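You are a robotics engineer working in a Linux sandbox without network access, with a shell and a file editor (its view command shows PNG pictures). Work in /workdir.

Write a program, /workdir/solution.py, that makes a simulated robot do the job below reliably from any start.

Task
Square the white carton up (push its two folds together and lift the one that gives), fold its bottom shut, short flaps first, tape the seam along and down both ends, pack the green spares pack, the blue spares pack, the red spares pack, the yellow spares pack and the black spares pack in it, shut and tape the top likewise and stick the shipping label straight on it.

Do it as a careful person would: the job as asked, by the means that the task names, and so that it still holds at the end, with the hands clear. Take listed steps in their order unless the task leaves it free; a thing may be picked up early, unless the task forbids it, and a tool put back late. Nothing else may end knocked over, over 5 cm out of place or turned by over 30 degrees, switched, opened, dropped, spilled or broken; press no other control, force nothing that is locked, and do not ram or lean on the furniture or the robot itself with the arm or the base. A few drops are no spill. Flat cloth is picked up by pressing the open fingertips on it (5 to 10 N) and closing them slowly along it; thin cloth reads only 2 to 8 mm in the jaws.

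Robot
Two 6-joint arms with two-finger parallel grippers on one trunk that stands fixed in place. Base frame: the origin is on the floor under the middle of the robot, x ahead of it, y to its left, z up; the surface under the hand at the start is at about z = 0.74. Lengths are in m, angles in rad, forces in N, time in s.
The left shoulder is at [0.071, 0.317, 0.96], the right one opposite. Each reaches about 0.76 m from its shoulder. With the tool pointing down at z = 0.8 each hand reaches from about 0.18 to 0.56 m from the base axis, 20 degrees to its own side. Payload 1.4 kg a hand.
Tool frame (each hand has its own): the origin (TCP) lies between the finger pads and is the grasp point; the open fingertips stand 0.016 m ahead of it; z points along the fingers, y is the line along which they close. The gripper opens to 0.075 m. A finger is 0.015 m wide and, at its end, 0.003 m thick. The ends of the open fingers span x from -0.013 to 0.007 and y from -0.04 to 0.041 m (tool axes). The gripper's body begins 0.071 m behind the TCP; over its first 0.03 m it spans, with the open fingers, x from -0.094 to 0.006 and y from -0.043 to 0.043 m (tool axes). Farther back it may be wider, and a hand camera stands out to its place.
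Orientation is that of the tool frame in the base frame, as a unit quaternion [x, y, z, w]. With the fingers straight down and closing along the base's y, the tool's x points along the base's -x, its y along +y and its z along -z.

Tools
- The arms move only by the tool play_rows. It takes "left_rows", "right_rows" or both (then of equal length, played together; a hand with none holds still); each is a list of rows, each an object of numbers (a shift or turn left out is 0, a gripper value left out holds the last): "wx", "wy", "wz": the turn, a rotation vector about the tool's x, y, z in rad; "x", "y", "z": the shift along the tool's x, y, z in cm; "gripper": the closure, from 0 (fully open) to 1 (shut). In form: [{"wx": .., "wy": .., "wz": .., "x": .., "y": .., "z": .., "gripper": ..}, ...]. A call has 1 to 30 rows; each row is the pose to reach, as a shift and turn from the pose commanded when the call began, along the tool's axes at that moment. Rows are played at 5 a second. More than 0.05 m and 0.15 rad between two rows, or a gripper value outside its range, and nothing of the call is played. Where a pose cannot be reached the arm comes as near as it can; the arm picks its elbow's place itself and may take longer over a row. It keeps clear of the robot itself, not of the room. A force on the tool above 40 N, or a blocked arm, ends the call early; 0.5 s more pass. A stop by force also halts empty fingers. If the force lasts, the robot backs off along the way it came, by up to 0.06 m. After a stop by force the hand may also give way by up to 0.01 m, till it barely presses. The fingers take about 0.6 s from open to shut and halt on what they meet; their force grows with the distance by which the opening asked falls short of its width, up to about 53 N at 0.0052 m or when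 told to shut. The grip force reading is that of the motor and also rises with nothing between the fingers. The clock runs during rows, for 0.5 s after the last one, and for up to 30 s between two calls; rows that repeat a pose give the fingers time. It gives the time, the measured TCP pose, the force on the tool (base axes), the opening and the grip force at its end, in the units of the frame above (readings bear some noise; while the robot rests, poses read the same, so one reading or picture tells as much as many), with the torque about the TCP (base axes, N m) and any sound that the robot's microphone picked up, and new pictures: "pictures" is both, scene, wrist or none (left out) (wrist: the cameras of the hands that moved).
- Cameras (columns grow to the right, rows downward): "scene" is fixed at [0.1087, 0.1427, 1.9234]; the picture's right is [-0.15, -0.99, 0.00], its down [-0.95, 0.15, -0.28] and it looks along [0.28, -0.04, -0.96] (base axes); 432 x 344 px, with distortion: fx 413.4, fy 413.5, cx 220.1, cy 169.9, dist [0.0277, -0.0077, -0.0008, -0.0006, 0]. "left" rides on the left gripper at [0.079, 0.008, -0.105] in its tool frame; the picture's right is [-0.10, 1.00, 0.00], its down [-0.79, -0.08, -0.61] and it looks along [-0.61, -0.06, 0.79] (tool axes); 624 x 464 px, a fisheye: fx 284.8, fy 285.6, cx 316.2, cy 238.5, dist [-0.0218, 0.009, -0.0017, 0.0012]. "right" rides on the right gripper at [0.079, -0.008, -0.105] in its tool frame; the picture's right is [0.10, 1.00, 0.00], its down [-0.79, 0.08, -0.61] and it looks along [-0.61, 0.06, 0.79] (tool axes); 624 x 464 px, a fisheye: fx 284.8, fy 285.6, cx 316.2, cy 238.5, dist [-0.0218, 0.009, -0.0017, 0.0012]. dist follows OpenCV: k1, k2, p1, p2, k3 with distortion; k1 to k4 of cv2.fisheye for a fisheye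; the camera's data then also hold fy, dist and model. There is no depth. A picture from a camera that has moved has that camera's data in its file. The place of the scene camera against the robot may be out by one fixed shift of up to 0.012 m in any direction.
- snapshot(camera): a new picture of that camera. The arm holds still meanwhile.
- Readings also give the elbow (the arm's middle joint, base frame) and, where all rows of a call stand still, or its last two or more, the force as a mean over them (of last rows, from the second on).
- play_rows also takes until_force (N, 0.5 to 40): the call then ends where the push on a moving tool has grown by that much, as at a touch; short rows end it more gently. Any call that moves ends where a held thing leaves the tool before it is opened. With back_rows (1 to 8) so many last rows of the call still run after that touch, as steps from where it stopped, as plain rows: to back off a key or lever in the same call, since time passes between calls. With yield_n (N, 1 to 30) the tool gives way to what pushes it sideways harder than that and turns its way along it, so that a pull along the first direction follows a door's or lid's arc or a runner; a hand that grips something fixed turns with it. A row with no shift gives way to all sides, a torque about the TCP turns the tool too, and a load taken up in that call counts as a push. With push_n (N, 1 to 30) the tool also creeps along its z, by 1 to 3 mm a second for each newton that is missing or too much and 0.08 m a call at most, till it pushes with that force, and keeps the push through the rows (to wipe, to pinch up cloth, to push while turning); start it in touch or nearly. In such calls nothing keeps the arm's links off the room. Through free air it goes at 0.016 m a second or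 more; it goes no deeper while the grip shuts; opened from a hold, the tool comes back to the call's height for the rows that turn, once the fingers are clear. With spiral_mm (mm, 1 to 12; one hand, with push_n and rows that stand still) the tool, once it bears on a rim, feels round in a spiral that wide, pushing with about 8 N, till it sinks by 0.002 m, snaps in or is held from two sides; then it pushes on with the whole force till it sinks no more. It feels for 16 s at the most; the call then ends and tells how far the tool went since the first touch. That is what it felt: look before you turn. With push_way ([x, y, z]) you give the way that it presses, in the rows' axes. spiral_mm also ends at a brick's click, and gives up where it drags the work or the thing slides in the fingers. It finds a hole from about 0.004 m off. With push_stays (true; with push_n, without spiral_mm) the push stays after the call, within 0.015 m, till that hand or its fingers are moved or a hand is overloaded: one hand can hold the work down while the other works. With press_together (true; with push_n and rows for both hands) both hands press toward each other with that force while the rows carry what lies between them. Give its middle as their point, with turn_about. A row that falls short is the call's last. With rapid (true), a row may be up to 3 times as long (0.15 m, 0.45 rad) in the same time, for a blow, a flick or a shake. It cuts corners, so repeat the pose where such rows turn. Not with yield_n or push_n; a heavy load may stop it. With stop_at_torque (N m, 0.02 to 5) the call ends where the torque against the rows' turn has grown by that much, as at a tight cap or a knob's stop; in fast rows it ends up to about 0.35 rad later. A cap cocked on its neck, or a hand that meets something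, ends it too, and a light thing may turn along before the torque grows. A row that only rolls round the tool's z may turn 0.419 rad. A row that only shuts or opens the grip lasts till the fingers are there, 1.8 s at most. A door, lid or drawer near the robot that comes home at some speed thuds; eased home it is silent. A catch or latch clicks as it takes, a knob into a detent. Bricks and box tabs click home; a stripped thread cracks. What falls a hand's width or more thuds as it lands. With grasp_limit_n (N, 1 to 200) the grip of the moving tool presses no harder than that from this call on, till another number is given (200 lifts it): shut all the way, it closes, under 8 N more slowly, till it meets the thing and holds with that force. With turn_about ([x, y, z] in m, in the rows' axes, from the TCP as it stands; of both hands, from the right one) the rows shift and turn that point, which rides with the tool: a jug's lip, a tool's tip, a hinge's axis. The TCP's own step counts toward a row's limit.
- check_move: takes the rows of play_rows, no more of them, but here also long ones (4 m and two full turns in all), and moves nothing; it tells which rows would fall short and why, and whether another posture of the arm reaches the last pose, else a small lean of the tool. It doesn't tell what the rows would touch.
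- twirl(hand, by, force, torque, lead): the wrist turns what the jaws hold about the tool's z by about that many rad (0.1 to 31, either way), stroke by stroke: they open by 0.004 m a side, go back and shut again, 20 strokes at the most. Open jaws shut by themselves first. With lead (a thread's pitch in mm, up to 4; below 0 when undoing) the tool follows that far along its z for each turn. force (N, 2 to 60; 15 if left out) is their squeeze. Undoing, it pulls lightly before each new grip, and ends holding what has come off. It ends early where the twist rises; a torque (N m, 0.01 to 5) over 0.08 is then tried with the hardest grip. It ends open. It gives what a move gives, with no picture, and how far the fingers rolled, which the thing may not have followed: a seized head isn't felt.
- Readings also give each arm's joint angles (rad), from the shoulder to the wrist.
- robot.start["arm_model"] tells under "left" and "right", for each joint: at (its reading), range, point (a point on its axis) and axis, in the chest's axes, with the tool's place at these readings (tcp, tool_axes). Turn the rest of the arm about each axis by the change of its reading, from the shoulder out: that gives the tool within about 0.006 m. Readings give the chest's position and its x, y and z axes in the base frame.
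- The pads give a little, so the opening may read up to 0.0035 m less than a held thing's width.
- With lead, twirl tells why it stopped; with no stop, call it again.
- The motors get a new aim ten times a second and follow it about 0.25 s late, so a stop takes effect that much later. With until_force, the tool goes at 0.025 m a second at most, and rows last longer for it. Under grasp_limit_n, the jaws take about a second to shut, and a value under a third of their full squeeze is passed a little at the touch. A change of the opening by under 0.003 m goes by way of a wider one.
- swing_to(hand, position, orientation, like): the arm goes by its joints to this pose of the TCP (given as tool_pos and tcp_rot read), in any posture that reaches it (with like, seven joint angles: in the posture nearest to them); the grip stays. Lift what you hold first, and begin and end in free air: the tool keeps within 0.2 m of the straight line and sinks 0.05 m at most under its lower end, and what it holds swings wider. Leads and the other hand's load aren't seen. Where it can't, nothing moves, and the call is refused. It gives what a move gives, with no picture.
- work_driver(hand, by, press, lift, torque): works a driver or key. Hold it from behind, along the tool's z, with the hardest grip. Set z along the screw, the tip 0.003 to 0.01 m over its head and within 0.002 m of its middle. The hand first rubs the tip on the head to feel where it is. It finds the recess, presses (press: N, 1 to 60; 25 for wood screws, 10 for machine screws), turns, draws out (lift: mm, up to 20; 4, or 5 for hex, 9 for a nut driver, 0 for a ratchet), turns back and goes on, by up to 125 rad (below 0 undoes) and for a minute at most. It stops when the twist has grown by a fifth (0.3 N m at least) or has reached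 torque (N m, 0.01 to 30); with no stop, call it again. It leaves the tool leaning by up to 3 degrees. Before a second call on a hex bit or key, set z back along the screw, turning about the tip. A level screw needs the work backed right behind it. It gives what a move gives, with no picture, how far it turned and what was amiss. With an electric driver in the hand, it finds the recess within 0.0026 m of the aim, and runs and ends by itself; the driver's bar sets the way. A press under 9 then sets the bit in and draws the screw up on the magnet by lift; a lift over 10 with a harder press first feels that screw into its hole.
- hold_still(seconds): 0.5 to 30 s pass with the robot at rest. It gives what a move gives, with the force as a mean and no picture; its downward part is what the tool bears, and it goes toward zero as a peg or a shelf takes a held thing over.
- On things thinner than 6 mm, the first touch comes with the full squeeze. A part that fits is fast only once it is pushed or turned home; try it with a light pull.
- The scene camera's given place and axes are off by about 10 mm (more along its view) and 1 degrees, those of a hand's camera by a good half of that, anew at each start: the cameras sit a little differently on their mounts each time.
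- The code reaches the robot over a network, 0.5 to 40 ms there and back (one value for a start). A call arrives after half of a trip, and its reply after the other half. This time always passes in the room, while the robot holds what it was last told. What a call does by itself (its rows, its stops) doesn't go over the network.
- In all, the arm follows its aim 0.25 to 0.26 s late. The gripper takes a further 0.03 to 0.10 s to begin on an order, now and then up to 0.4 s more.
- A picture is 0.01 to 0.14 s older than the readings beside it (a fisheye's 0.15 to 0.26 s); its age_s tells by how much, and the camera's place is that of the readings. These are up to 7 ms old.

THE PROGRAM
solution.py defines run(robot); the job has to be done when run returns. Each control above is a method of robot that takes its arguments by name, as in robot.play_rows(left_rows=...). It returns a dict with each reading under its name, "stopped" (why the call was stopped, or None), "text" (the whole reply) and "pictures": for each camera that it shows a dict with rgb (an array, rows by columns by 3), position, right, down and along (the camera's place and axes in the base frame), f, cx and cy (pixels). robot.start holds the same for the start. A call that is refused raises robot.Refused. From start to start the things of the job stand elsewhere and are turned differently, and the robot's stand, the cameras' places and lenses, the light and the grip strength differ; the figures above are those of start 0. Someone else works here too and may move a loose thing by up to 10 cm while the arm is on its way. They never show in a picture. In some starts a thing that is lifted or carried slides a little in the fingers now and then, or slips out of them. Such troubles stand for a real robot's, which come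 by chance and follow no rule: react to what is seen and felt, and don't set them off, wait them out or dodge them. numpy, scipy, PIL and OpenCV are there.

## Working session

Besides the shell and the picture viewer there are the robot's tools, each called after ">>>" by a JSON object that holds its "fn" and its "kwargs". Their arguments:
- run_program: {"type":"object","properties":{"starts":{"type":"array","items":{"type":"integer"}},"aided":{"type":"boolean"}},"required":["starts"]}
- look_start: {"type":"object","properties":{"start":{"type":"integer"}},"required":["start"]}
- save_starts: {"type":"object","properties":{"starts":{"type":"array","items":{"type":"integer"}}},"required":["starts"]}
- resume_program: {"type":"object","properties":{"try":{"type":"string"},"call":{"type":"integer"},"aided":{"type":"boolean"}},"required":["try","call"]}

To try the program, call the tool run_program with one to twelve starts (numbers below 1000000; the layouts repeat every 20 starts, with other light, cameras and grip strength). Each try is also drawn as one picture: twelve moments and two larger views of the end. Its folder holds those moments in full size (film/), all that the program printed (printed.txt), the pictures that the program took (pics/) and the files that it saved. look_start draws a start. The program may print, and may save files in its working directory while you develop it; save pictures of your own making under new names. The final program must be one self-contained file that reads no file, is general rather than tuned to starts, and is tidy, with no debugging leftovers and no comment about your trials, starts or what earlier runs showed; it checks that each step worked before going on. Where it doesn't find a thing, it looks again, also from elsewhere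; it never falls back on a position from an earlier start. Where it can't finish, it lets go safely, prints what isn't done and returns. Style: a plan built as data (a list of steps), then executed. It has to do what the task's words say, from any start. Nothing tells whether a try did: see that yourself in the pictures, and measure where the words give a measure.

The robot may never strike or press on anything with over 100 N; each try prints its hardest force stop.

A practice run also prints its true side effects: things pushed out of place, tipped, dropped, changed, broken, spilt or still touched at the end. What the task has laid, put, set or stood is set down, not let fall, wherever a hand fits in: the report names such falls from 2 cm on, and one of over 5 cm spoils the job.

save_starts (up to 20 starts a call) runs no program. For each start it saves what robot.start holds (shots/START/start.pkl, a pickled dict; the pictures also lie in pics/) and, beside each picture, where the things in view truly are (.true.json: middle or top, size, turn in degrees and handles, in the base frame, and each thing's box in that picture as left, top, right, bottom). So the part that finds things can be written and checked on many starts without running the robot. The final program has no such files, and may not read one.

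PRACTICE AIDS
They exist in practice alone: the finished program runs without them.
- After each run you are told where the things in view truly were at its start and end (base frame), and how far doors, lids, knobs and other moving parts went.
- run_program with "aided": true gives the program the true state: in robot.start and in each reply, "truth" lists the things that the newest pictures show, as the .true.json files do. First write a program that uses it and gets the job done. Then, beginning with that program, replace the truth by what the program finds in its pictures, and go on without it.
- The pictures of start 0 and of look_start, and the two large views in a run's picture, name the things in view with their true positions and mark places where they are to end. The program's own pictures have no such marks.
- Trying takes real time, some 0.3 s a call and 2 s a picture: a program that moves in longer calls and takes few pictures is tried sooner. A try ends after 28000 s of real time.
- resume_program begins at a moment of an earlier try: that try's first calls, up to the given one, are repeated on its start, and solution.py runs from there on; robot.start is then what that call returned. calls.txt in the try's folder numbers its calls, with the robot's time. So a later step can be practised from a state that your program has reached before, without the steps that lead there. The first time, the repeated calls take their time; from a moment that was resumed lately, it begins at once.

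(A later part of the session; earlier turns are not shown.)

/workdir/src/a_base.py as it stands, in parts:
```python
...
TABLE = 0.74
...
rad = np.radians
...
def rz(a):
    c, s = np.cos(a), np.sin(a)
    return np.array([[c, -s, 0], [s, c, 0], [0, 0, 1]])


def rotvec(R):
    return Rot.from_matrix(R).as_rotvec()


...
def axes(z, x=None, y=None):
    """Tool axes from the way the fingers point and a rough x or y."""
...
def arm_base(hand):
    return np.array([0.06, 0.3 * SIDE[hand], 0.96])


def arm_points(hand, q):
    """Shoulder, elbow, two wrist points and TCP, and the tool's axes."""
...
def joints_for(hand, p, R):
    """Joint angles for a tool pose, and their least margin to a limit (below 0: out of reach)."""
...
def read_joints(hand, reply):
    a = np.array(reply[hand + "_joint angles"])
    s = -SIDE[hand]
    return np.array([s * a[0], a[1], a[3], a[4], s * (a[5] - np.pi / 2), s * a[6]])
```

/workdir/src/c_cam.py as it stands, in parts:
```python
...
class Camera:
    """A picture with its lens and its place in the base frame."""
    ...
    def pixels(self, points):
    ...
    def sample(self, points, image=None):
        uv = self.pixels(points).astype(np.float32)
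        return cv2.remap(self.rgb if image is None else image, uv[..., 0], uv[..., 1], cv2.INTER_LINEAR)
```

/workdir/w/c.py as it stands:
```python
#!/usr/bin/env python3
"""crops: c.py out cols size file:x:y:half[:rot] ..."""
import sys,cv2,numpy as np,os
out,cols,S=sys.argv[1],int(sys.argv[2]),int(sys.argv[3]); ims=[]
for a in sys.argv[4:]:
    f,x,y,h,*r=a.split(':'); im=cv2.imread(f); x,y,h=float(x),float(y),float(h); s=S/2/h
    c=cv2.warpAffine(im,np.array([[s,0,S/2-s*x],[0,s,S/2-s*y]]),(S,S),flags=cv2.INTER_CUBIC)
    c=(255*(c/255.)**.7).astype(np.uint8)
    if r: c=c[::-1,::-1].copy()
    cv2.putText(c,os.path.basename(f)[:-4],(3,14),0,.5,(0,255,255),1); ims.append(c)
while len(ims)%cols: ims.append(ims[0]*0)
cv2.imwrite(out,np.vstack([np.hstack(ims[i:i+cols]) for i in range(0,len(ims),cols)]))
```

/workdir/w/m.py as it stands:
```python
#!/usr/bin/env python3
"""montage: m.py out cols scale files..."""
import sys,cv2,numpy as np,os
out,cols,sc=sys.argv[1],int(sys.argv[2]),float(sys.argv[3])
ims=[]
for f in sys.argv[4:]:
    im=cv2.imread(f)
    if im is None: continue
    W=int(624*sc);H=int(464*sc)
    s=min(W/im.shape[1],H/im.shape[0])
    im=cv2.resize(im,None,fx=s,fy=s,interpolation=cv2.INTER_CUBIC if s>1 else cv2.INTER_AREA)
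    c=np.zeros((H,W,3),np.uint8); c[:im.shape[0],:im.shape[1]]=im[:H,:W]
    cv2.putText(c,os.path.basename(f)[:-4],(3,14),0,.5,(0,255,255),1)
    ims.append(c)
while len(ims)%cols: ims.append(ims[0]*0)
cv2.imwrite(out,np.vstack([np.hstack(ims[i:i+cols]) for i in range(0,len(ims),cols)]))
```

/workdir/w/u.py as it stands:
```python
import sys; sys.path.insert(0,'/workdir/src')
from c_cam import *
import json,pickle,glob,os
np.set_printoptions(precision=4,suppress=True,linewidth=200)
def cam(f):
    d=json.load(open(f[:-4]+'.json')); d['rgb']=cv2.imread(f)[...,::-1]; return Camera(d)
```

```bash
cd /workdir; cat > w/t.py <<'E'
from u import *
np.set_printoptions(precision=2)
for st in [19,7,0,12]:
    D=pickle.load(open(f'/workdir/runs/017_start{st}/cal.pkl','rb'))
    for h in SIDE:
        prev=None; E=[];Sg=[];Q=[];E2=[]
        for c,r,aim,rd in D:
            if c!=h: continue
            qa=joints_for(h,*aim)[0]
            qm=[joints_for(h,np.array(x[h+'_tool_pos']),Rot.from_quat(x[h+'_tcp_rot']).as_matrix())[0] for x in rd]
            if prev is not None: E.append(np.degrees(qm[0]-qa)); E2.append(np.degrees(qm[1]-qm[0])); Sg.append(np.sign(qa-prev)); Q.append(qa)
            prev=qa
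        E=np.array(E);Sg=np.array(Sg)
        f=np.array([np.linalg.lstsq(np.c_[-Sg[:,j],np.ones(len(E))],E[:,j],rcond=None)[0] for j in range(6)])
        print(st,h,'fric',f[:,0],'bias',f[:,1],'res',(E+Sg*f[:,0]-f[:,1]).std(0),'late',np.abs(E2).max(0))
print(np.c_[E,Sg][:10])
print(D[1][1]['pictures']['left'].keys(), D[1][1]['pictures']['left']['position'],D[1][3][0]['left_tool_pos'],D[1][3][0]['left_tcp_rot'],D[1][1]['truth'][1])
E
cd w; python3 t.py; python3 m.py a.png 4 .6 $(ls ../runs/017_start7/pics/*.png | sed -n 2,9p)
```

```text
19 left fric [0.12 0.2  0.26 0.95 1.03 0.95] bias [-0.05 -0.04  0.11 -0.07 -0.16  0.13] res [0.12 0.22 0.25 0.73 0.5  0.9 ] late [0.17 0.29 0.39 1.88 1.28 1.83]
19 right fric [0.13 0.26 0.28 0.98 0.91 0.81] bias [-0.01 -0.06  0.05  0.3   0.06 -0.01] res [0.18 0.22 0.4  0.83 0.45 0.4 ] late [0.11 0.45 0.53 1.95 1.31 1.05]
7 left fric [0.04 0.2  0.17 0.79 0.87 0.98] bias [-0.03 -0.05  0.02 -0.19 -0.13  0.09] res [0.09 0.17 0.22 0.43 0.45 0.77] late [0.08 0.22 0.38 1.48 1.2  1.7 ]
7 right fric [0.16 0.3  0.22 0.82 1.02 0.82] bias [ 0.01 -0.11  0.08  0.19 -0.04 -0.13] res [0.26 0.16 0.26 0.96 0.59 0.62] late [0.26 0.4  0.28 1.87 0.94 1.89]
0 left fric [0.06 0.23 0.24 0.84 0.88 1.05] bias [-0.12 -0.17  0.24 -0.19 -0.2  -0.09] res [0.24 0.35 0.39 0.59 0.37 0.61] late [0.12 0.15 0.35 1.49 1.29 1.59]
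0 right fric [0.12 0.04 0.   1.01 0.67 0.71] bias [ 0.15 -0.04  0.13  0.27  0.    0.16] res [0.2  0.3  0.45 0.82 0.43 0.29] late [0.16 0.23 0.44 2.16 0.88 0.78]
12 left fric [0.04 0.17 0.28 1.22 0.96 1.46] bias [ 0.   -0.05 -0.03  0.07 -0.12  0.37] res [0.07 0.22 0.28 1.   0.49 0.6 ] late [0.09 0.37 0.53 2.93 1.52 2.09]
12 right fric [0.1  0.25 0.22 1.09 0.63 0.78] bias [ 0.04 -0.14  0.08 -0.02  0.01  0.04] res [0.11 0.19 0.24 0.89 0.41 0.33] late [0.15 0.09 0.24 2.36 1.09 1.03]
[[-0.04 -0.18  0.05 -0.58  0.61 -1.06  1.    1.   -1.    1.   -1.    1.  ]
 [ 0.18 -0.48  0.36 -0.76  0.73  0.8  -1.    1.   -1.    1.   -1.   -1.  ]
 [ 0.07 -0.57  0.86 -1.03 -0.5   0.71 -1.    1.   -1.    1.    1.   -1.  ]
 [-0.01  0.22 -0.02  0.37 -0.18 -0.17  1.   -1.    1.   -1.    1.    1.  ]
 [-0.04  0.25 -0.06  1.23 -0.29  0.8   1.   -1.    1.   -1.    1.   -1.  ]
 [ 0.08 -0.22  0.   -1.42 -0.79  1.05 -1.   -1.    1.    1.    1.   -1.  ]
 [-0.27 -0.45 -0.56  3.86 -0.92 -0.69  1.    1.    1.   -1.    1.    1.  ]
 [ 0.23 -0.34  0.18 -0.39  0.75  0.52 -1.    1.   -1.    1.   -1.   -1.  ]
 [-0.13 -0.21 -0.17 -0.32 -0.62  0.36  1.   -1.    1.   -1.    1.   -1.  ]
 [ 0.11 -0.33  0.49 -1.65  1.2  -1.3   1.    1.   -1.    1.   -1.    1.  ]]
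dict_keys(['position', 'right', 'down', 'along', 'f', 'cx', 'cy', 'fy', 'dist', 'model', 'age_s', 'rgb']) [0.29 0.35 1.09] [0.3558, 0.2634, 1.0192] [0.382, 0.909, -0.085, 0.145] {'name': 'spares pack', 'centre': [0.336, 0.244, 0.76], 'size': [0.09, 0.052, 0.04], 'yaw': -137.0, 'tilt': 0, 'foot_top_z': [0.74, 0.78], 'n': 6}
```

View /workdir/w/a.png

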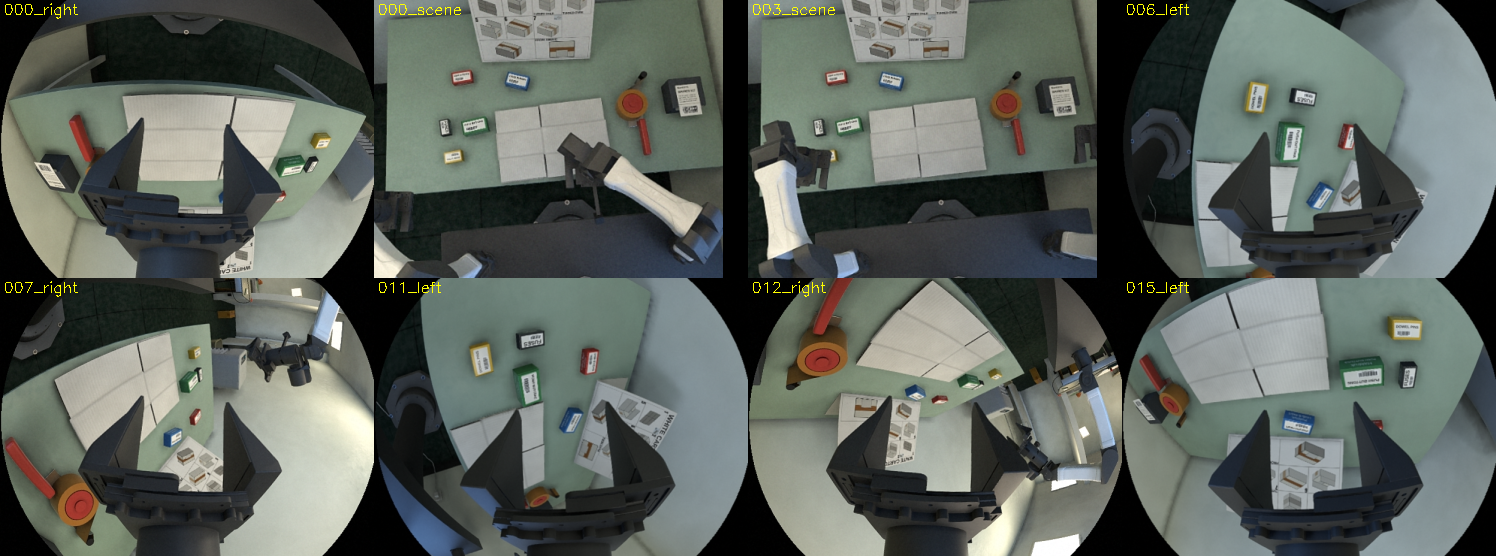

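```bash
cd /workdir; ls runs/017_start7/pics | head -12; sed -i 's/E.append(np.degrees(qm\[0\]-qa))/E.append(np.degrees(qm[1]-qa))/' w/t.py; cd w; python3 t.py | head -18 | cut -c1-150; cat ../runs/017_start7/pics/006_left.json; python3 c.py a.png 2 700 ../runs/017_start7/pics/015_left.png:230:130:170 ../runs/017_start7/pics/003_scene.png:215:180:90
```

```text
000_left.json
000_left.png
000_right.json
000_right.png
000_scene.json
000_scene.png
003_scene.json
003_scene.png
006_left.json
006_left.png
007_right.json
007_right.png
19 left fric [0.08 0.16 0.15 0.42 0.61 0.25] bias [-0.06 -0.01  0.08  0.08 -0.08  0.02] res [0.1  0.22 0.3  0.22 0.17 0.38] late [0.17 0.29 0.39 1.88 
19 right fric [0.12 0.21 0.22 0.48 0.63 0.52] bias [-0.02 -0.04  0.05  0.14  0.02 -0.03] res [0.19 0.2  0.4  0.45 0.24 0.17] late [0.11 0.45 0.53 1.95
7 left fric [0.03 0.15 0.09 0.38 0.56 0.44] bias [-0.03 -0.04  0.    0.07 -0.13  0.01] res [0.08 0.18 0.21 0.23 0.11 0.3 ] late [0.08 0.22 0.38 1.48 1
7 right fric [0.13 0.26 0.19 0.42 0.75 0.45] bias [ 0.04 -0.08  0.05  0.2  -0.02 -0.04] res [0.25 0.15 0.27 0.68 0.52 0.21] late [0.26 0.4  0.28 1.87 
0 left fric [0.04 0.2  0.16 0.5  0.56 0.51] bias [-0.13 -0.15  0.2  -0.1  -0.17 -0.11] res [0.24 0.34 0.42 0.35 0.15 0.29] late [0.12 0.15 0.35 1.49 1
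0 right fric [ 0.08 -0.02 -0.1   0.32  0.42  0.54] bias [ 0.13 -0.    0.16 -0.05  0.08  0.1 ] res [0.21 0.28 0.43 0.26 0.31 0.18] late [0.16 0.23 0.44
12 left fric [0.02 0.14 0.17 0.51 0.57 0.59] bias [ 0.   -0.03 -0.05  0.08 -0.03 -0.  ] res [0.07 0.18 0.18 0.33 0.17 0.22] late [0.09 0.37 0.53 2.93 
12 right fric [0.06 0.23 0.18 0.62 0.51 0.45] bias [ 0.03 -0.12  0.1   0.02  0.05  0.02] res [0.14 0.2  0.26 0.44 0.23 0.18] late [0.15 0.09 0.24 2.36
[[ 0.05 -0.12 -0.04 -0.23  0.63 -0.53  1.    1.   -1.    1.   -1.    1.  ]
 [ 0.16 -0.47  0.32 -0.72  0.72  0.77 -1.    1.   -1.    1.   -1.   -1.  ]
 [ 0.08 -0.55  0.83 -1.03 -0.5   0.72 -1.    1.   -1.    1.    1.   -1.  ]
 [-0.01  0.2   0.01  0.36 -0.18 -0.17  1.   -1.    1.   -1.    1.    1.  ]
 [-0.09  0.23  0.03  0.57 -0.29  0.29  1.   -1.    1.   -1.    1.   -1.  ]
 [-0.03 -0.19 -0.02 -0.33 -0.62  0.23 -1.   -1.    1.    1.    1.   -1.  ]
 [-0.29 -0.4  -0.38  1.5  -0.78 -0.37  1.    1.    1.   -1.    1.    1.  ]
 [ 0.23 -0.32  0.16 -0.39  0.75  0.52 -1.    1.   -1.    1.   -1.   -1.  ]
 [-0.11 -0.23 -0.05 -0.49 -0.54  0.32  1.   -1.    1.   -1.    1.   -1.  ]
 [ 0.2  -0.26  0.36 -0.43  0.72 -0.37  1.    1.   -1.    1.   -1.    1.  ]]
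{"position": [0.317, 0.4197, 1.1066], "right": [0.7242, 0.3839, 0.5727], "down": [0.1757, -0.906, 0.385], "along": [0.6667, -0.1782, -0.7236], "f": 284.8, "cx": 316.2, "cy": 238.5, "fy": 285.6, "dist": [-0.0218, 0.009, -0.0017, 0.0012], "model": "fisheye", "age_s": 0.197}
```

View /workdir/w/a.png

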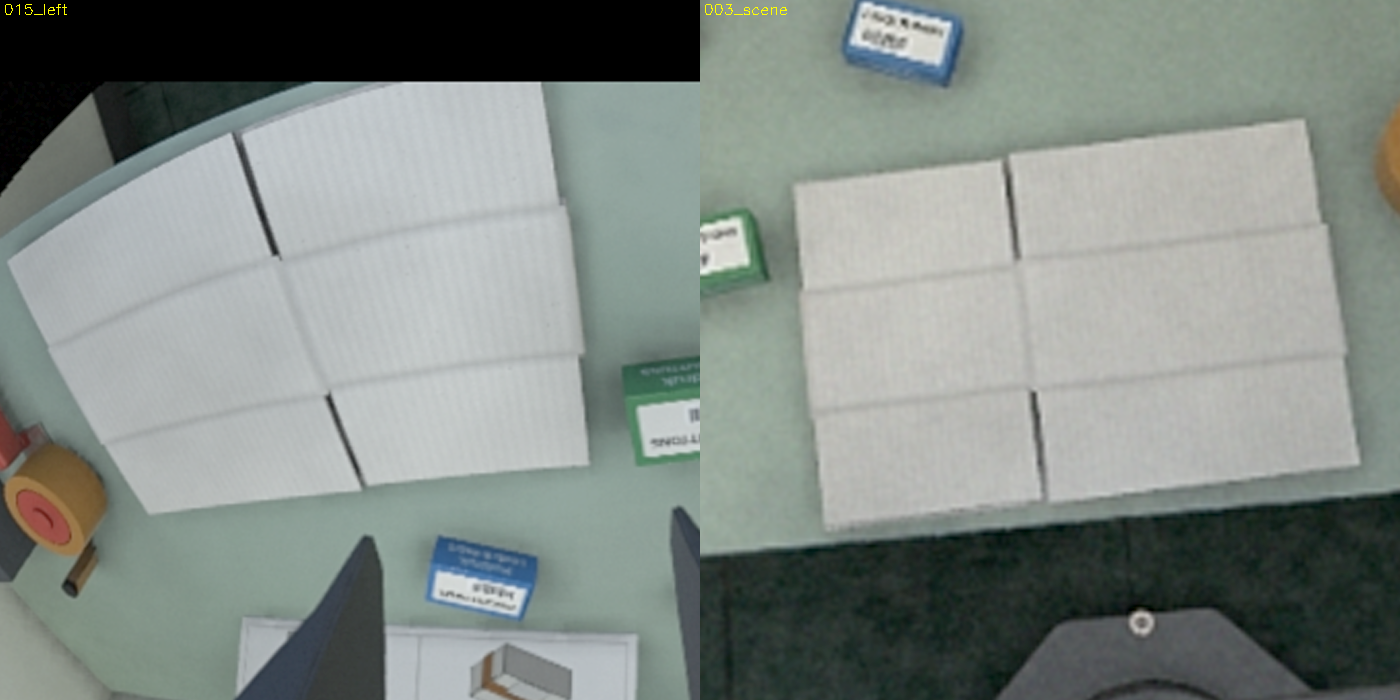

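```bash
cd /workdir; cat > w/t.py <<'E'
from u import *
np.set_printoptions(precision=3)
for i in range(20):
    s=pickle.load(open(f'/workdir/shots/{i}/start.pkl','rb')); T={}
    for c in ['scene','left','right']:
        for t in json.load(open(f'/workdir/shots/{i}/pics/000_{c}.true.json'))['things']: T[t['name']]=t
    ins=T['white carton inside']; a=rad(ins['yaw']); u=np.array([np.cos(a),np.sin(a),0]); v=np.cross(UP,u); o=np.r_[ins['top'][:2],.75]+.045*v
    out=f'{i:2d}'
    for c in ['scene','right']:
        C=Camera(s['pictures'][c]); X,Y=np.meshgrid(np.arange(.3,.8,.01),np.arange(-.5,.6,.01))
        px=C.sample(np.dstack([X,Y,X*0+.74])).reshape(-1,3).astype(float); px=px[px[:,1]>60]; L=np.log(px+1); g=L[:,1]-(L[:,0]+L[:,2])/2
        px=px[(g>np.percentile(g,85)-.04)&(g<np.percentile(g,85)+.04)]; t=np.median(px,0)
        A,B=np.meshgrid(np.arange(-.1,.27,.01),np.arange(-.11,.11,.01)); px=C.sample(o+A[...,None]*u+B[...,None]*v).reshape(-1,3).astype(float); w=np.median(px[px[:,0]>t[0]],0)
        out+=f' | {t} {w} {np.log(w/t)}'
    print(out)
E
cd w; python3 t.py
```

```text
 0 | [116. 139. 127.] [174. 185. 184.] [0.405 0.286 0.371] | [133. 151. 134.] [185. 187. 180.] [0.33  0.214 0.295]
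 1 | [121. 137. 120.] [144. 146. 139.] [0.174 0.064 0.147] | [138. 163. 150.] [167. 176. 175.] [0.191 0.077 0.154]
 2 | [122. 139. 124.] [184.5 187.  183. ] [0.414 0.297 0.389] | [130.  159.  147.5] [193. 209. 213.] [0.395 0.273 0.367]
 3 | [124. 148. 135.] [177. 186. 184.] [0.356 0.229 0.31 ] | [114. 131. 116.] [172. 174. 169.] [0.411 0.284 0.376]
 4 | [115. 137. 127.] [166. 174. 174.] [0.367 0.239 0.315] | [135. 153. 138.] [179. 178. 172.] [0.282 0.151 0.22 ]
 5 | [ 84. 103.  90.] [124. 133. 129.] [0.389 0.256 0.36 ] | [ 98. 119. 107.] [139. 147. 146.] [0.35  0.211 0.311]
 6 | [113. 134. 123.] [175. 184. 184.] [0.437 0.317 0.403] | [138.  160.5 146. ] [209. 217. 214.] [0.415 0.302 0.382]
 7 | [107. 122. 107.] [167. 167. 160.] [0.445 0.314 0.402] | [140. 155. 133.] [198. 194. 178.] [0.347 0.224 0.291]
 8 | [103. 123. 115.] [160. 168. 169.] [0.44  0.312 0.385] | [ 97. 117. 110.] [158. 164. 166.] [0.488 0.338 0.412]
 9 | [103. 120. 109.] [144. 146. 146.] [0.335 0.196 0.292] | [ 84. 103.  96.] [117. 124. 126.] [0.331 0.186 0.272]
10 | [130. 146. 130.] [179. 180. 173.] [0.32  0.209 0.286] | [120. 150. 142.] [156. 172. 175.] [0.262 0.137 0.209]
11 | [109. 137. 132.] [147.5 161.  168. ] [0.302 0.161 0.241] | [145. 171. 166.] [197. 206. 213.] [0.306 0.186 0.249]
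12 | [113. 128. 107.] [170. 168. 155.] [0.408 0.272 0.371] | [139. 157. 141.] [192. 192. 185.] [0.323 0.201 0.272]
13 | [134. 155. 146.] [195. 202. 203.] [0.375 0.265 0.33 ] | [134. 156. 148.] [178.5 187.  187. ] [0.287 0.181 0.234]
14 | [145. 165. 151.] [212. 215. 212.] [0.38  0.265 0.339] | [160. 184. 165.] [221. 224. 215.] [0.323 0.197 0.265]
15 | [104. 122. 114.] [169. 176. 179.] [0.486 0.366 0.451] | [ 99. 125. 119.] [162. 178. 187.] [0.492 0.353 0.452]
16 | [122. 146. 136.] [191. 202. 202.] [0.448 0.325 0.396] | [143. 168. 159.] [217. 224. 226.] [0.417 0.288 0.352]
17 | [126. 136. 120.] [184. 177. 173.] [0.379 0.263 0.366] | [145. 158. 132.] [206. 199. 180.] [0.351 0.231 0.31 ]
18 | [113. 132. 120.] [162. 165. 164.] [0.36  0.223 0.312] | [122. 144. 133.] [160. 166. 165.] [0.271 0.142 0.216]
19 | [101. 126. 117.] [154. 167. 171.] [0.422 0.282 0.379] | [116. 143. 133.] [165. 178. 178.] [0.352 0.219 0.291]
```

```bash
cd /workdir; cat > src/d_see.py <<'E'
from c_cam import *
from scipy.optimize import least_squares


def frame(x, y, z=TABLE, yaw=0.0):
    return np.array([x, y, z]), rz(yaw)


def block(size, middle=(0, 0, 0)):
    """The eight corners of a box."""
    return (np.indices((2, 2, 2)).reshape(3, -1).T - 0.5) * size + middle


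def placed(points, x, y, yaw, z=TABLE):
    return np.asarray(points, float) @ rz(yaw).T + [x, y, z]


class View(Camera):
    """A picture with maps of what looks like bare table and what like white card."""

    def __init__(self, picture):
        super().__init__(picture)
        self.log = np.log(cv2.GaussianBlur(self.rgb.astype(np.float32), (0, 0), 0.7) + 2)
        smooth = cv2.GaussianBlur(self.log, (0, 0), 0.8)
        green = smooth @ np.float32([-0.6, 1, -0.4])
        lit = (smooth[..., 1] > np.log(70)) & (np.abs(smooth[..., 0] - smooth[..., 2] + 0.07) < 0.22)
        counts, bins = np.histogram(green[lit], np.arange(0.085, 0.2, 0.005))
        like = lit & (np.abs(green - bins[np.argmax(np.convolve(counts, np.ones(5), "same"))]) < 0.02)
        self.table_colour = np.median(smooth[like], 0) if like.sum() > 2000 else np.log(np.float32([120, 141, 129]))
        self.tint = smooth - self.table_colour
        green = self.tint @ np.float32([-0.6, 1, -0.4])
        warm = self.tint[..., 0] - self.tint[..., 2]
        light = self.tint[..., 1]
        near = lambda value, width: np.clip(2 - 2 * np.abs(value) / width, 0, 1)
        self.table = near(green - 0.015, 0.09) * near(warm, 0.2) * near(light + 0.15, 0.8)
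        self.card = near(green + 0.115, 0.085) * near(warm - 0.03, 0.25) * np.clip((light + 0.5) / 0.2, 0, 1)

    def silhouette(self, corners):
        """The pairs of corners that bound a convex body in this picture."""
        d = corners - self.p
        d /= np.linalg.norm(d, axis=1)[:, None]
        d = d @ axes(d.sum(0), self.R[:, 0] + self.R[:, 1] * 0.01)
        ring = cv2.convexHull((1000 * d[:, :2] / np.maximum(d[:, 2:], 0.02)).astype(np.float32), returnPoints=False)[:, 0]
        return np.c_[ring, np.roll(ring, -1)]

    def marks(self, corners, pairs, spacing=0.008):
        """Points along edges: their pair of corners, pixel and the outward normal in the picture."""
        a, b = corners[pairs[:, 0]], corners[pairs[:, 1]]
        counts = np.round(np.linalg.norm(b - a, axis=1) / spacing).astype(int)
        edge = np.repeat(np.arange(len(pairs)), counts)
        share = np.concatenate([(np.arange(n) + 1) / (n + 1) for n in counts])[:, None]
        points = a[edge] + share * (b - a)[edge]
        uv = self.pixels(points)
        along = self.pixels(points + 1e-3 * (b - a)[edge]) - uv
        normal = along[:, ::-1] * [1, -1] / np.linalg.norm(along, axis=1)[:, None]
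        return pairs[edge], uv, normal

    def profile(self, image, uv, normal, offsets):
        grid = (uv[:, None] + normal[:, None] * np.asarray(offsets)[..., None]).astype(np.float32)
        return cv2.remap(image, grid[..., 0], grid[..., 1], cv2.INTER_LINEAR)

    def edges(self, corners, inside, outside, reach, pairs=None, spacing=0.008):
        """Where the picture goes from one map to the other near a body's edges: corner pairs and rays (camera axes)."""
        pairs, uv, normal = self.marks(corners, self.silhouette(corners) if pairs is None else pairs, spacing)
        steps = np.arange(-reach, reach + 1.0)
        score = np.minimum(sum(self.profile(inside, uv, normal, steps - k) for k in (2.5, 3.5, 5)),
                           sum(self.profile(outside, uv, normal, steps + k) for k in (2.5, 3.5, 5))) / 3
        slope = np.linalg.norm(self.profile(self.log, uv, normal, steps + 0.7) - self.profile(self.log, uv, normal, steps - 0.7), axis=2)
        worth = (score > 0.45) * score * np.sqrt(slope) * (1 - 0.3 * (steps / reach) ** 2)
        best = np.argmax(worth[:, 1:-1], 1) + 1
        row = np.arange(len(uv))
        low, top, high = (slope[row, best + k] for k in (-1, 0, 1))
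        found = (worth[row, best] > 0) & (top > 0.03)
        shift = steps[best] + np.clip(0.5 * (high - low) / np.maximum(2 * top - low - high, 1e-6), -1, 1)
        if not found.any():
            return pairs[found], np.zeros((0, 3))
        return pairs[found], self.rays((uv + normal * shift[:, None])[found]) @ self.R


def misses(corners, p, R, found):
    """By what angle the rays pass the edges they were matched with."""
    pairs, rays = found
    n = np.cross(corners[pairs[:, 0]] - p, corners[pairs[:, 1]] - p)
    return np.einsum("ij,ij->i", n, rays @ R.T) / np.linalg.norm(n, axis=1)


def soft(r):
    """Residuals in units of their noise, with the outliers flattened."""
    return np.sign(r) * np.sqrt(2 * np.log1p(0.5 * r * r))


def turned(v):
    return cv2.Rodrigues(np.asarray(v, float))[0]
E
cat > w/cal.py <<'E'
from u import *
from d_see import *
def flat(half=.1355,l=.1175,r=-.2875):
    return np.array([[x,y,z] for x in(-half,half) for y,z in[(l,0),(l,.0078),(-.05,.0137),(r,.0137),(r,.006),(-.12,0)]])
def load(run):
    D=pickle.load(open(f'/workdir/runs/{run}/cal.pkl','rb')); T={}
    for c,r,*_ in D:
        for t in r['truth']: T[t['name']+str(t.get('size',[''])[0])]=t
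    a=rad(T['white carton inside0.228']['yaw']+90)
    o=(np.array(T['white carton front bottom flap']['pivot'])+T['white carton front top flap']['pivot'])/2
    b=(np.array(T['white carton back bottom flap']['pivot'])+T['white carton back top flap']['pivot'])/2
    return D,T,(o[0],o[1],a)
def draw(v,im,C,col=(0,0,255),pairs=None):
    for i,j in (v.silhouette(C) if pairs is None else pairs):
        cv2.polylines(im,[(v.pixels(np.linspace(C[i],C[j],12))*16).astype(np.int32)],False,col,1,cv2.LINE_AA,4)
if __name__=='__main__':
  for st in [19,7,0,12]:
    D,T,pose=load(f'017_start{st}'); C=placed(flat(),*pose); out=[]; ims=[]
    packs=[placed(block(t['size']),*t['centre'][:2],rad(t['yaw']),t['centre'][2]) for n,t in T.items() if 'spares' in n]
    for c,r,aim,rd in D[1:]:
        v=View(r['pictures'][c]); p0,R0=v.p.copy(),v.R.copy(); x=np.zeros(6)
        for reach,s in[(30,8),(20,4),(12,2),(6,1),(4,.5)]:
            B=[(C,v.edges(C,v.card,v.table,reach))]+([(P,v.edges(P,1-v.table,v.table,reach)) for P in packs] if reach<15 else [])
            f=lambda x:np.concatenate([misses(P,p0+x[:3],R0@turned(x[3:]),F) for P,F in B])*285
            sol=least_squares(lambda x:np.r_[soft(f(x)/s),x/np.r_[[.02]*3,[.08]*3]],x,x_scale=.01); x=sol.x
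            v.p,v.R=p0+x[:3],R0@turned(x[3:])
        e=f(x); cov=np.linalg.inv(sol.jac.T@sol.jac)
        out.append(dict(h=c,p0=p0,R0=R0,p=v.p,R=v.R,cov=cov,rd=rd[1],aim=aim,n=len(e),e=np.median(abs(e)) if len(e) else 9,B=B))
        if st==7 and len(ims)<12:
            print(c,len(e),'%.2f'%out[-1]['e'],(x[:3]*1000).round(0),np.degrees(x[3:]).round(1),(np.sqrt(np.diag(cov))[:3]*1000).round(1))
            im=v.rgb[...,::-1].copy()
            for P,F in B: draw(v,im,P)
            ims.append(im)
    for o in out: o['rd']={k:w for k,w in o['rd'].items() if k not in('pictures','truth','text')}
    pickle.dump(out,open(f'/workdir/w/cal{st}.pkl','wb'))
    if ims: cv2.imwrite('/workdir/w/a.png',np.vstack([np.hstack(ims[i:i+2]) for i in(2,4)]))
E
cd w; time python3 cal.py
```

```text
left 305 0.50 [16. -2. 15.] [ 2.8 -6.6  4.8] [0.7 0.5 0.7]
right 315 0.42 [ -7. -15.   6.] [-1.6  1.   0.4] [0.5 0.4 1. ]
left 290 0.40 [16. -0.  6.] [ 0.9 -6.3  2.6] [0.6 0.4 0.6]
right 342 0.45 [-14.  -8.   7.] [-2.1 -0.8  0.5] [0.4 0.3 0.7]
left 329 0.47 [ 3. 10.  3.] [ 3.5 -2.4  5.9] [0.5 0.4 0.4]
right 339 0.59 [-13. -13.   2.] [-0.8 -1.8 -0.1] [0.9 0.5 0.6]
left 140 0.21 [ -5. -12.  -6.] [-1.7 -0.2  5.1] [0.9 1.5 0.9]
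right 237 0.48 [-11. -13.  -2.] [-1.7 -2.3 -0.1] [1.6 1.1 0.9]
left 278 0.40 [-2.  4. -3.] [ 2.1 -0.7  6.3] [0.5 0.4 0.4]
right 240 0.45 [-9. -9.  5.] [-1.8 -1.9  0.8] [0.9 0.7 0.6]
left 157 0.48 [-1. -3.  1.] [-0.4  0.   5.7] [0.6 0.7 0.3]
right 239 0.42 [-10. -15.   0.] [-1.5 -2.3  1.7] [1.3 0.7 0.7]
real	0m17.410s
user	0m17.291s
sys	0m0.170s
```

View /workdir/w/a.png

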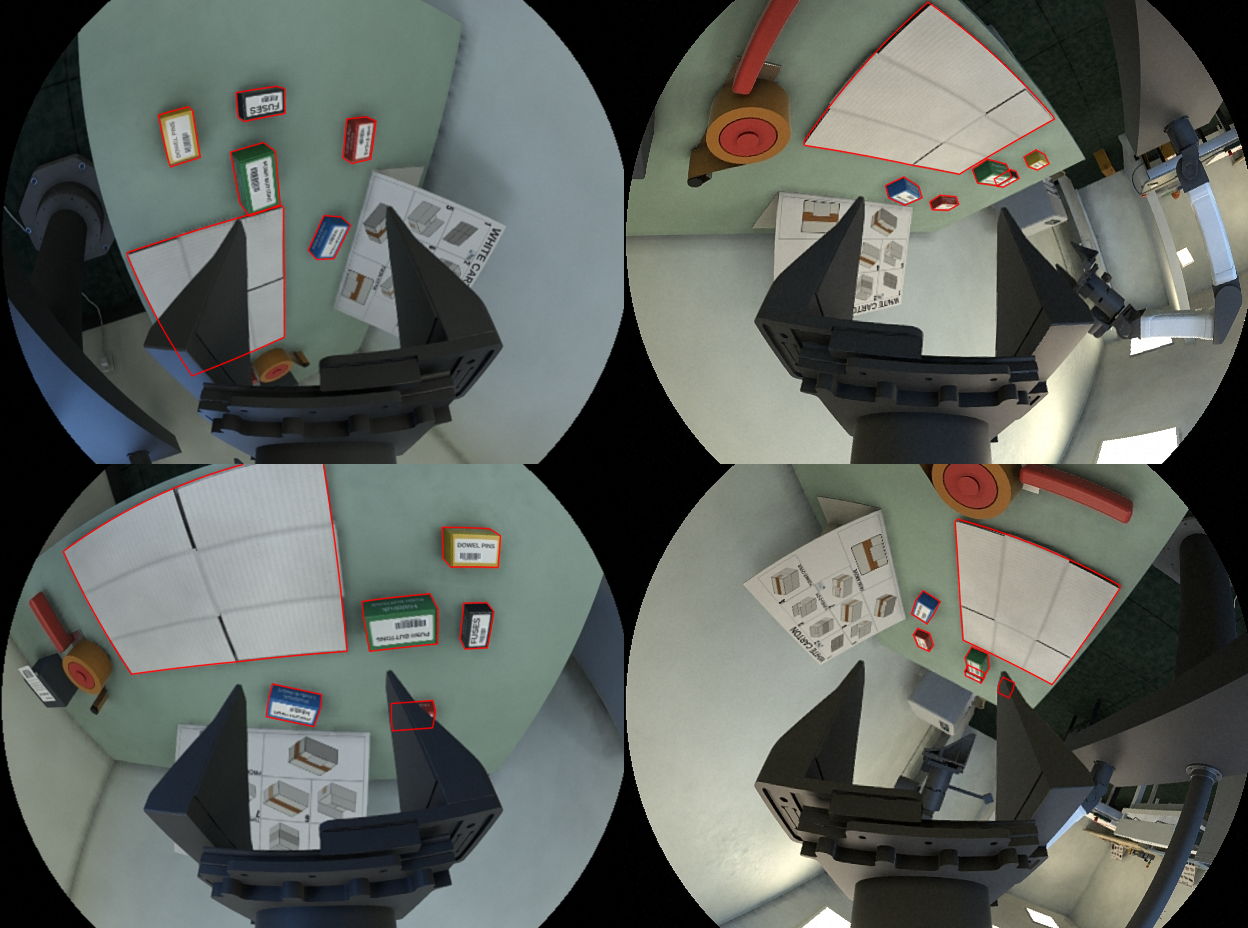

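```bash
cd /workdir; cat > w/cal2.py <<'E'
from cal import *
np.set_printoptions(precision=2)
# refine dims
for st in [19,7,0,12]:
    out=[o for o in pickle.load(open(f'/workdir/w/cal{st}.pkl','rb')) if o['n']>130 and o['e']<.8]
    D,T,pose=load(f'017_start{st}')
    def res(o,x,d):
        C=placed(flat(*d[:3]),pose[0]+d[3],pose[1],pose[2]+d[4])
        return np.concatenate([misses(C if k==0 else P,o['p']+x[:3],o['R']@turned(x[3:]),F)*285+d[5+(k>0)] for k,(P,F) in enumerate(o['B'])])
    d=np.array([.1355,.1175,-.2875,0,0,0,0])
    for it in range(5):
        H=np.zeros((7,7));b=np.zeros(7);K=[]
        for o in out:
            r=res(o,np.zeros(6),d); w=1/np.sqrt(1+r*r/.3)/.4
            A=np.array([(res(o,e*1e-5,d)-r)/1e-5*w for e in np.eye(6)]).T; B=np.array([(res(o,np.zeros(6),d+e*1e-5)-r)/1e-5*w for e in np.eye(7)]).T
            Ai=np.linalg.pinv(A); B2=B-A@(Ai@B); H+=B2.T@B2; b+=B2.T@(r*w); K.append((Ai,B,r*w)); o['cov']=Ai@Ai.T; o['e']=np.median(abs(r))
        dd=-np.linalg.solve(H,b); d+=dd
        for o,(Ai,B,r) in zip(out,K):
            x=-Ai@(r+B@dd); o['p']=o['p']+x[:3]; o['R']=o['R']@turned(x[3:])
    print(st,len(out),d[:5]*1000,d[5:],np.mean([o['e'] for o in out]))
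    pickle.dump(out,open(f'/workdir/w/calb{st}.pkl','wb'))
E
cat > w/cal3.py <<'E'
from cal import *
np.set_printoptions(precision=2)
def jac(h,q,pt):
    P,R=arm_points(h,q); t=rz(q[0]); ax=[UP,t[:,1],t[:,1],t[:,1],(t@ry(q[1]+q[2]+q[3]))[:,0],R[:,2]]; o=[arm_base(h),P[0],P[1],P[2],P[3],P[3]]
    return np.array([np.cross(a,pt-b) for a,b in zip(ax,o)])
def grav(h,q):
    P,R=arm_points(h,q); t=np.zeros(6)
    for m,pt,n in[(1.47,(P[0]+P[1])/2,2),(.98,(P[1]+P[2])/2,3),(.47,P[2]*.3+P[3]*.7,4),(.4,P[3]+R[:,2]*.036,5),(.7,P[3]+R[:,2]*.08,6)]: t[:n]+=(jac(h,q,pt)@[0,0,-9.81*m])[:n]
    return t
def data(st,h):
    O=[o for o in pickle.load(open(f'/workdir/w/calb{st}.pkl','rb')) if o['h']==h and np.sqrt(np.diag(o['cov'])[:3].max())<.0012]
    for o in O:
        p,R=np.array(o['rd'][h+'_tool_pos']),Rot.from_quat(o['rd'][h+'_tcp_rot']).as_matrix()
        o['q']=joints_for(h,p,R)[0]; o['cp']=R.T@(o['p0']-p); o['cR']=R.T@o['R0']; o['g']=grav(h,o['q']); o['lag']=joints_for(h,*o['aim'])[0]-o['q']
    return O
TERMS=dict(off=lambda o:np.ones(6),sag=lambda o:o['g'],lin=lambda o:o['q']-[0,.4,1.4,0,0,0],back=lambda o:np.tanh(o['g']/.05),lag=lambda o:np.sign(o['lag']),s1=lambda o:np.sin(o['q']),c1=lambda o:np.cos(o['q']),s2=lambda o:np.sin(2*o['q']),c2=lambda o:np.cos(2*o['q']))
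def fit(st,h,terms,base=False):
    O=data(st,h); n=len(terms)
    def f(x):
        x=x.reshape(-1,6); r=[]
        for o in O:
            P,R=arm_points(h,o['q']+sum(x[1+k]*TERMS[t](o) for k,t in enumerate(terms)))
            p=P[-1]+R@(o['cp']+x[0,:3]); R=R@o['cR']@turned(x[0,3:])
            if base: Q=turned(x[-1,3:]); p=arm_base(h)+Q@(p-arm_base(h))+x[-1,:3]; R=Q@R
            r.append(np.r_[(p-o['p'])/.001,rotvec(o['R'].T@R)/.003])
        return np.array(r)
    s=least_squares(lambda x:np.r_[f(x).ravel(),x/.1],np.zeros(6*(n+1+base))); r=f(s.x); k=np.sqrt(r.size/max(r.size-s.x.size,1))
    return s.x.reshape(-1,6),np.sqrt((r[:,:3]**2).mean())*k,np.sqrt((r[:,3:]**2).mean())*.172*k,len(O)
if __name__=='__main__':
  for terms,base in[(['off'],0),(['off'],1),(['off','sag'],0),(['off','lin'],0),(['off','back'],0),(['off','sag','back'],0),(['off','sag','lin'],0),(['off','sag','lag'],0),(['off','sag','s1','c1'],0)]:
    print(terms,base,' '.join('%.1f/%.2f(%d)'%fit(st,h,terms,base)[1:] for st in[19,7,0,12] for h in SIDE))
E
cd w; time python3 cal2.py; time python3 cal3.py
```

```text
19 31 [ 134.8   117.95 -284.08   -0.71   -0.8 ] [-0.16 -0.59] 0.35503919149988267
7 33 [ 135.15  117.81 -285.85    0.28   -0.11] [-0.18 -0.57] 0.3409556802438728
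0 30 [ 136.81  116.89 -288.42   -0.56    4.55] [-0.49 -0.65] 0.3520995725385071
12 32 [ 134.85  117.8  -286.18   -0.69    2.31] [-0.14 -0.57] 0.37881220538225535
['off'] 0 5.6/0.62(16) 4.5/0.45(11) 3.7/0.34(16) 2.6/0.33(16) 2.6/0.42(14) 5.3/0.30(13) 4.4/0.35(17) 8.2/0.92(15)
['off'] 1 4.3/0.63(16) 3.3/0.43(11) 1.8/0.29(16) 2.0/0.32(16) 1.9/0.40(14) 1.7/0.24(13) 2.3/0.31(17) 6.6/0.79(15)
['off', 'sag'] 0 4.9/0.66(16) 4.3/0.43(11) 3.4/0.38(16) 2.4/0.32(16) 2.7/0.36(14) 4.9/0.43(13) 3.8/0.37(17) 7.7/0.85(15)
['off', 'lin'] 0 5.0/0.65(16) 3.9/0.51(11) 3.2/0.40(16) 2.2/0.30(16) 2.6/0.31(14) 4.0/0.38(13) 3.5/0.41(17) 6.8/0.94(15)
['off', 'back'] 0 5.8/0.64(16) 4.7/0.46(11) 3.8/0.35(16) 2.7/0.33(16) 2.7/0.41(14) 5.5/0.31(13) 4.4/0.35(17) 8.6/0.88(15)
['off', 'sag', 'back'] 0 5.1/0.67(16) 4.5/0.46(11) 3.5/0.39(16) 2.5/0.33(16) 2.8/0.38(14) 5.1/0.44(13) 4.0/0.35(17) 8.1/0.89(15)
['off', 'sag', 'lin'] 0 4.7/0.71(16) 3.9/0.47(11) 2.9/0.40(16) 2.2/0.32(16) 2.4/0.28(14) 4.1/0.39(13) 3.5/0.42(17) 6.7/0.93(15)
['off', 'sag', 'lag'] 0 4.9/0.68(16) 4.6/0.41(11) 3.5/0.37(16) 2.3/0.31(16) 2.8/0.36(14) 4.9/0.44(13) 4.0/0.35(17) 7.9/0.89(15)
['off', 'sag', 's1', 'c1'] 0 5.1/0.61(16) 4.1/0.49(11) 3.1/0.38(16) 2.3/0.31(16) 2.5/0.29(14) 4.2/0.43(13) 3.6/0.41(17) 6.8/0.81(15)
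real	0m2.500s
user	0m2.609s
sys	0m0.084s

real	0m13.317s
user	0m13.371s
sys	0m0.040s
```

```bash
cd /workdir; cat > w/cal4.py <<'E'
from cal3 import *
np.set_printoptions(precision=1)
def fit(st,h,terms,base=True,O=None):
    O=O or data(st,h); n=len(terms)
    def f(x):
        x=x.reshape(-1,6); r=[]
        for o in O:
            P,R=arm_points(h,o['q']+sum(x[1+k]*TERMS[t](o) for k,t in enumerate(terms)))
            p=P[-1]+R@(o['cp']+x[0,:3]); R=R@o['cR']@turned(x[0,3:])
            Q=turned(x[-1,3:]*base); p=arm_base(h)+Q@(p-arm_base(h))+x[-1,:3]; R=Q@R
            r.append(np.r_[(p-o['p'])/.001,rotvec(o['R'].T@R)/.003])
        return np.array(r)
    s=least_squares(lambda x:np.r_[f(x).ravel(),x/.03],np.zeros(6*(n+2)),loss='soft_l1'); r=f(s.x); k=np.sqrt(r.size/max(r.size-s.x.size,1))
    e=np.linalg.norm(r,axis=1)
    if e.max()>2.5*np.median(e): return fit(st,h,terms,base,[o for o,w in zip(O,e) if w<e.max()])
    return s.x.reshape(-1,6),np.sqrt((r[:,:3]**2).mean())*k,np.sqrt((r[:,3:]**2).mean())*.172*k,len(O)
for terms,base in[(['off'],0),(['off'],1),(['off','sag'],0),(['off','lin'],0),(['off','back'],0),(['off','sag','back'],0),(['off','sag','lin'],0),(['off','sag','lag'],0)]:
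    print(terms,base,' '.join('%.1f/%.2f(%d)'%fit(st,h,terms,base)[1:] for st in[19,7,0,12] for h in SIDE))
for st in[19,7,0,12]:
  for h in SIDE:
    x=fit(st,h,['off','sag'],0)[0]; print(st,h,'mount',x[0,:3]*1000,np.degrees(x[0,3:]),'off',np.degrees(x[1]),'sag',np.degrees(x[2])*10,'base',x[3,:3]*1000)
    s=pickle.load(open(f'/workdir/shots/{st}/start.pkl','rb')); q=read_joints(h,s); print('     tcp err at start',(arm_points(h,q+x[1]+x[2]*grav(h,q))[0][-1]+x[3,:3]-arm_points(h,q)[0][-1])*1000)
E
cd w; time python3 cal4.py
```

```text
['off'] 0 2.2/0.35(12) 3.7/0.50(11) 1.8/0.30(16) 2.3/0.34(16) 1.2/0.18(10) 2.0/0.33(13) 2.0/0.30(16) 2.6/0.25(13)
['off'] 1 2.1/0.31(12) 1.4/0.16(6) 1.9/0.29(16) 2.1/0.31(16) 1.1/0.18(10) 1.7/0.24(13) 1.9/0.24(16) 1.6/0.18(10)
['off', 'sag'] 0 3.2/0.48(14) 3.9/0.51(11) 1.8/0.25(16) 2.3/0.31(16) 1.3/0.19(10) 2.1/0.32(13) 1.9/0.29(16) 1.6/0.20(10)
['off', 'lin'] 0 2.3/0.32(12) 1.6/0.17(6) 1.8/0.25(16) 2.0/0.25(15) 1.1/0.16(10) 2.2/0.29(13) 1.9/0.29(16) 2.6/0.28(14)
['off', 'back'] 0 2.3/0.36(12) 3.7/0.52(11) 1.9/0.30(16) 2.3/0.34(16) 2.2/0.43(14) 2.1/0.33(13) 2.0/0.28(16) 1.7/0.19(10)
['off', 'sag', 'back'] 0 3.3/0.51(14) 4.1/0.55(11) 1.9/0.24(16) 2.4/0.33(16) 1.9/0.32(12) 2.3/0.32(13) 2.0/0.26(16) 1.7/0.20(10)
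['off', 'sag', 'lin'] 0 2.3/0.33(12) 2.2/0.24(6) 1.9/0.26(16) 2.1/0.26(15) 1.2/0.17(10) 2.4/0.30(13) 1.9/0.30(16) 2.6/0.26(14)
['off', 'sag', 'lag'] 0 2.2/0.36(12) 4.5/0.45(11) 1.9/0.26(16) 2.2/0.30(16) 2.4/0.38(14) 2.2/0.25(12) 2.0/0.28(16) 2.4/0.28(12)
19 left mount [  6.8   3.1 -10.1] [-0.4  0.1  0.1] off [-0.4  1.  -2.1  5.5 -2.   0.1] sag [-0.  -0.9  1.7 -1.7  0.5 -0. ] base [17.3 -4.2 -6.7]
     tcp err at start [  5.6 -17.7   0.8]
19 right mount [-14.6   3.1  19.6] [-0.1  0.1 -0. ] off [-0.1 -0.6 -0.3  3.3 -0.4 -0.3] sag [ 0.   0.4  3.1  1.4  2.4 -0. ] base [14.6  0.2 -3.9]
     tcp err at start [  2.  -14.1  -5.2]
7 left mount [3.4 5.5 1.9] [-0.2 -1.1  2.1] off [ 0.3 -0.9  0.4  3.2 -1.3  4.4] sag [ 0.   0.7  0.1  3.4 15.7 -0. ] base [14.1 -8.7 -0.1]
     tcp err at start [  0.7 -14.2   3.2]
7 right mount [ 2.3  6.7 -5.2] [-0.4 -0.5  0.9] off [-0.2 -1.7  1.5 -2.5 -1.   1.1] sag [ 0.   0.6 -0.4  6.3  6.  -0. ] base [-5.2 -6.5 -1. ]
     tcp err at start [-3.  -0.8  0.2]
0 left mount [1.1 3.5 2.5] [ 0.4 -0.9  0.3] off [ 0.1 -0.2 -0.2 -0.1 -0.4  0.8] sag [-0.   0.2  0.5  0.8  2.6  0. ] base [-0.5 -3.7  1.1]
     tcp err at start [-1.7 -2.1  1.4]
0 right mount [-6.8 -3.1  6. ] [ 0.1  0.4 -0.6] off [ 0.4 -0.7 -0.1  5.  -0.2 -0.8] sag [ 0.   0.9  0.5  3.6 -2.6  0. ] base [20.5 -9.8 -6.9]
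     tcp err at start [  4.  -24.4  -4.3]
12 left mount [-4.5 -1.5 -6.4] [-0.3 -0.1  0.8] off [ 0.   0.4 -2.1  4.8 -0.1  0.7] sag [ 0.  -0.   3.5 -2.3 -8.2  0. ] base [19.1 -0.5 -6.8]
     tcp err at start [  5.5 -12.3  -4.1]
12 right mount [-3.1  6.2 -2.1] [ 0.3 -1.4  0.1] off [-0.1 -2.5  5.2 -6.5 -0.9  0.9] sag [-0.   0.3 -3.9  4.5  3.2 -0. ] base [-12.4  -2.   -6.2]
     tcp err at start [-2.   7.5 -9.4]
real	1m53.766s
user	1m51.921s
sys	0m0.109s
```

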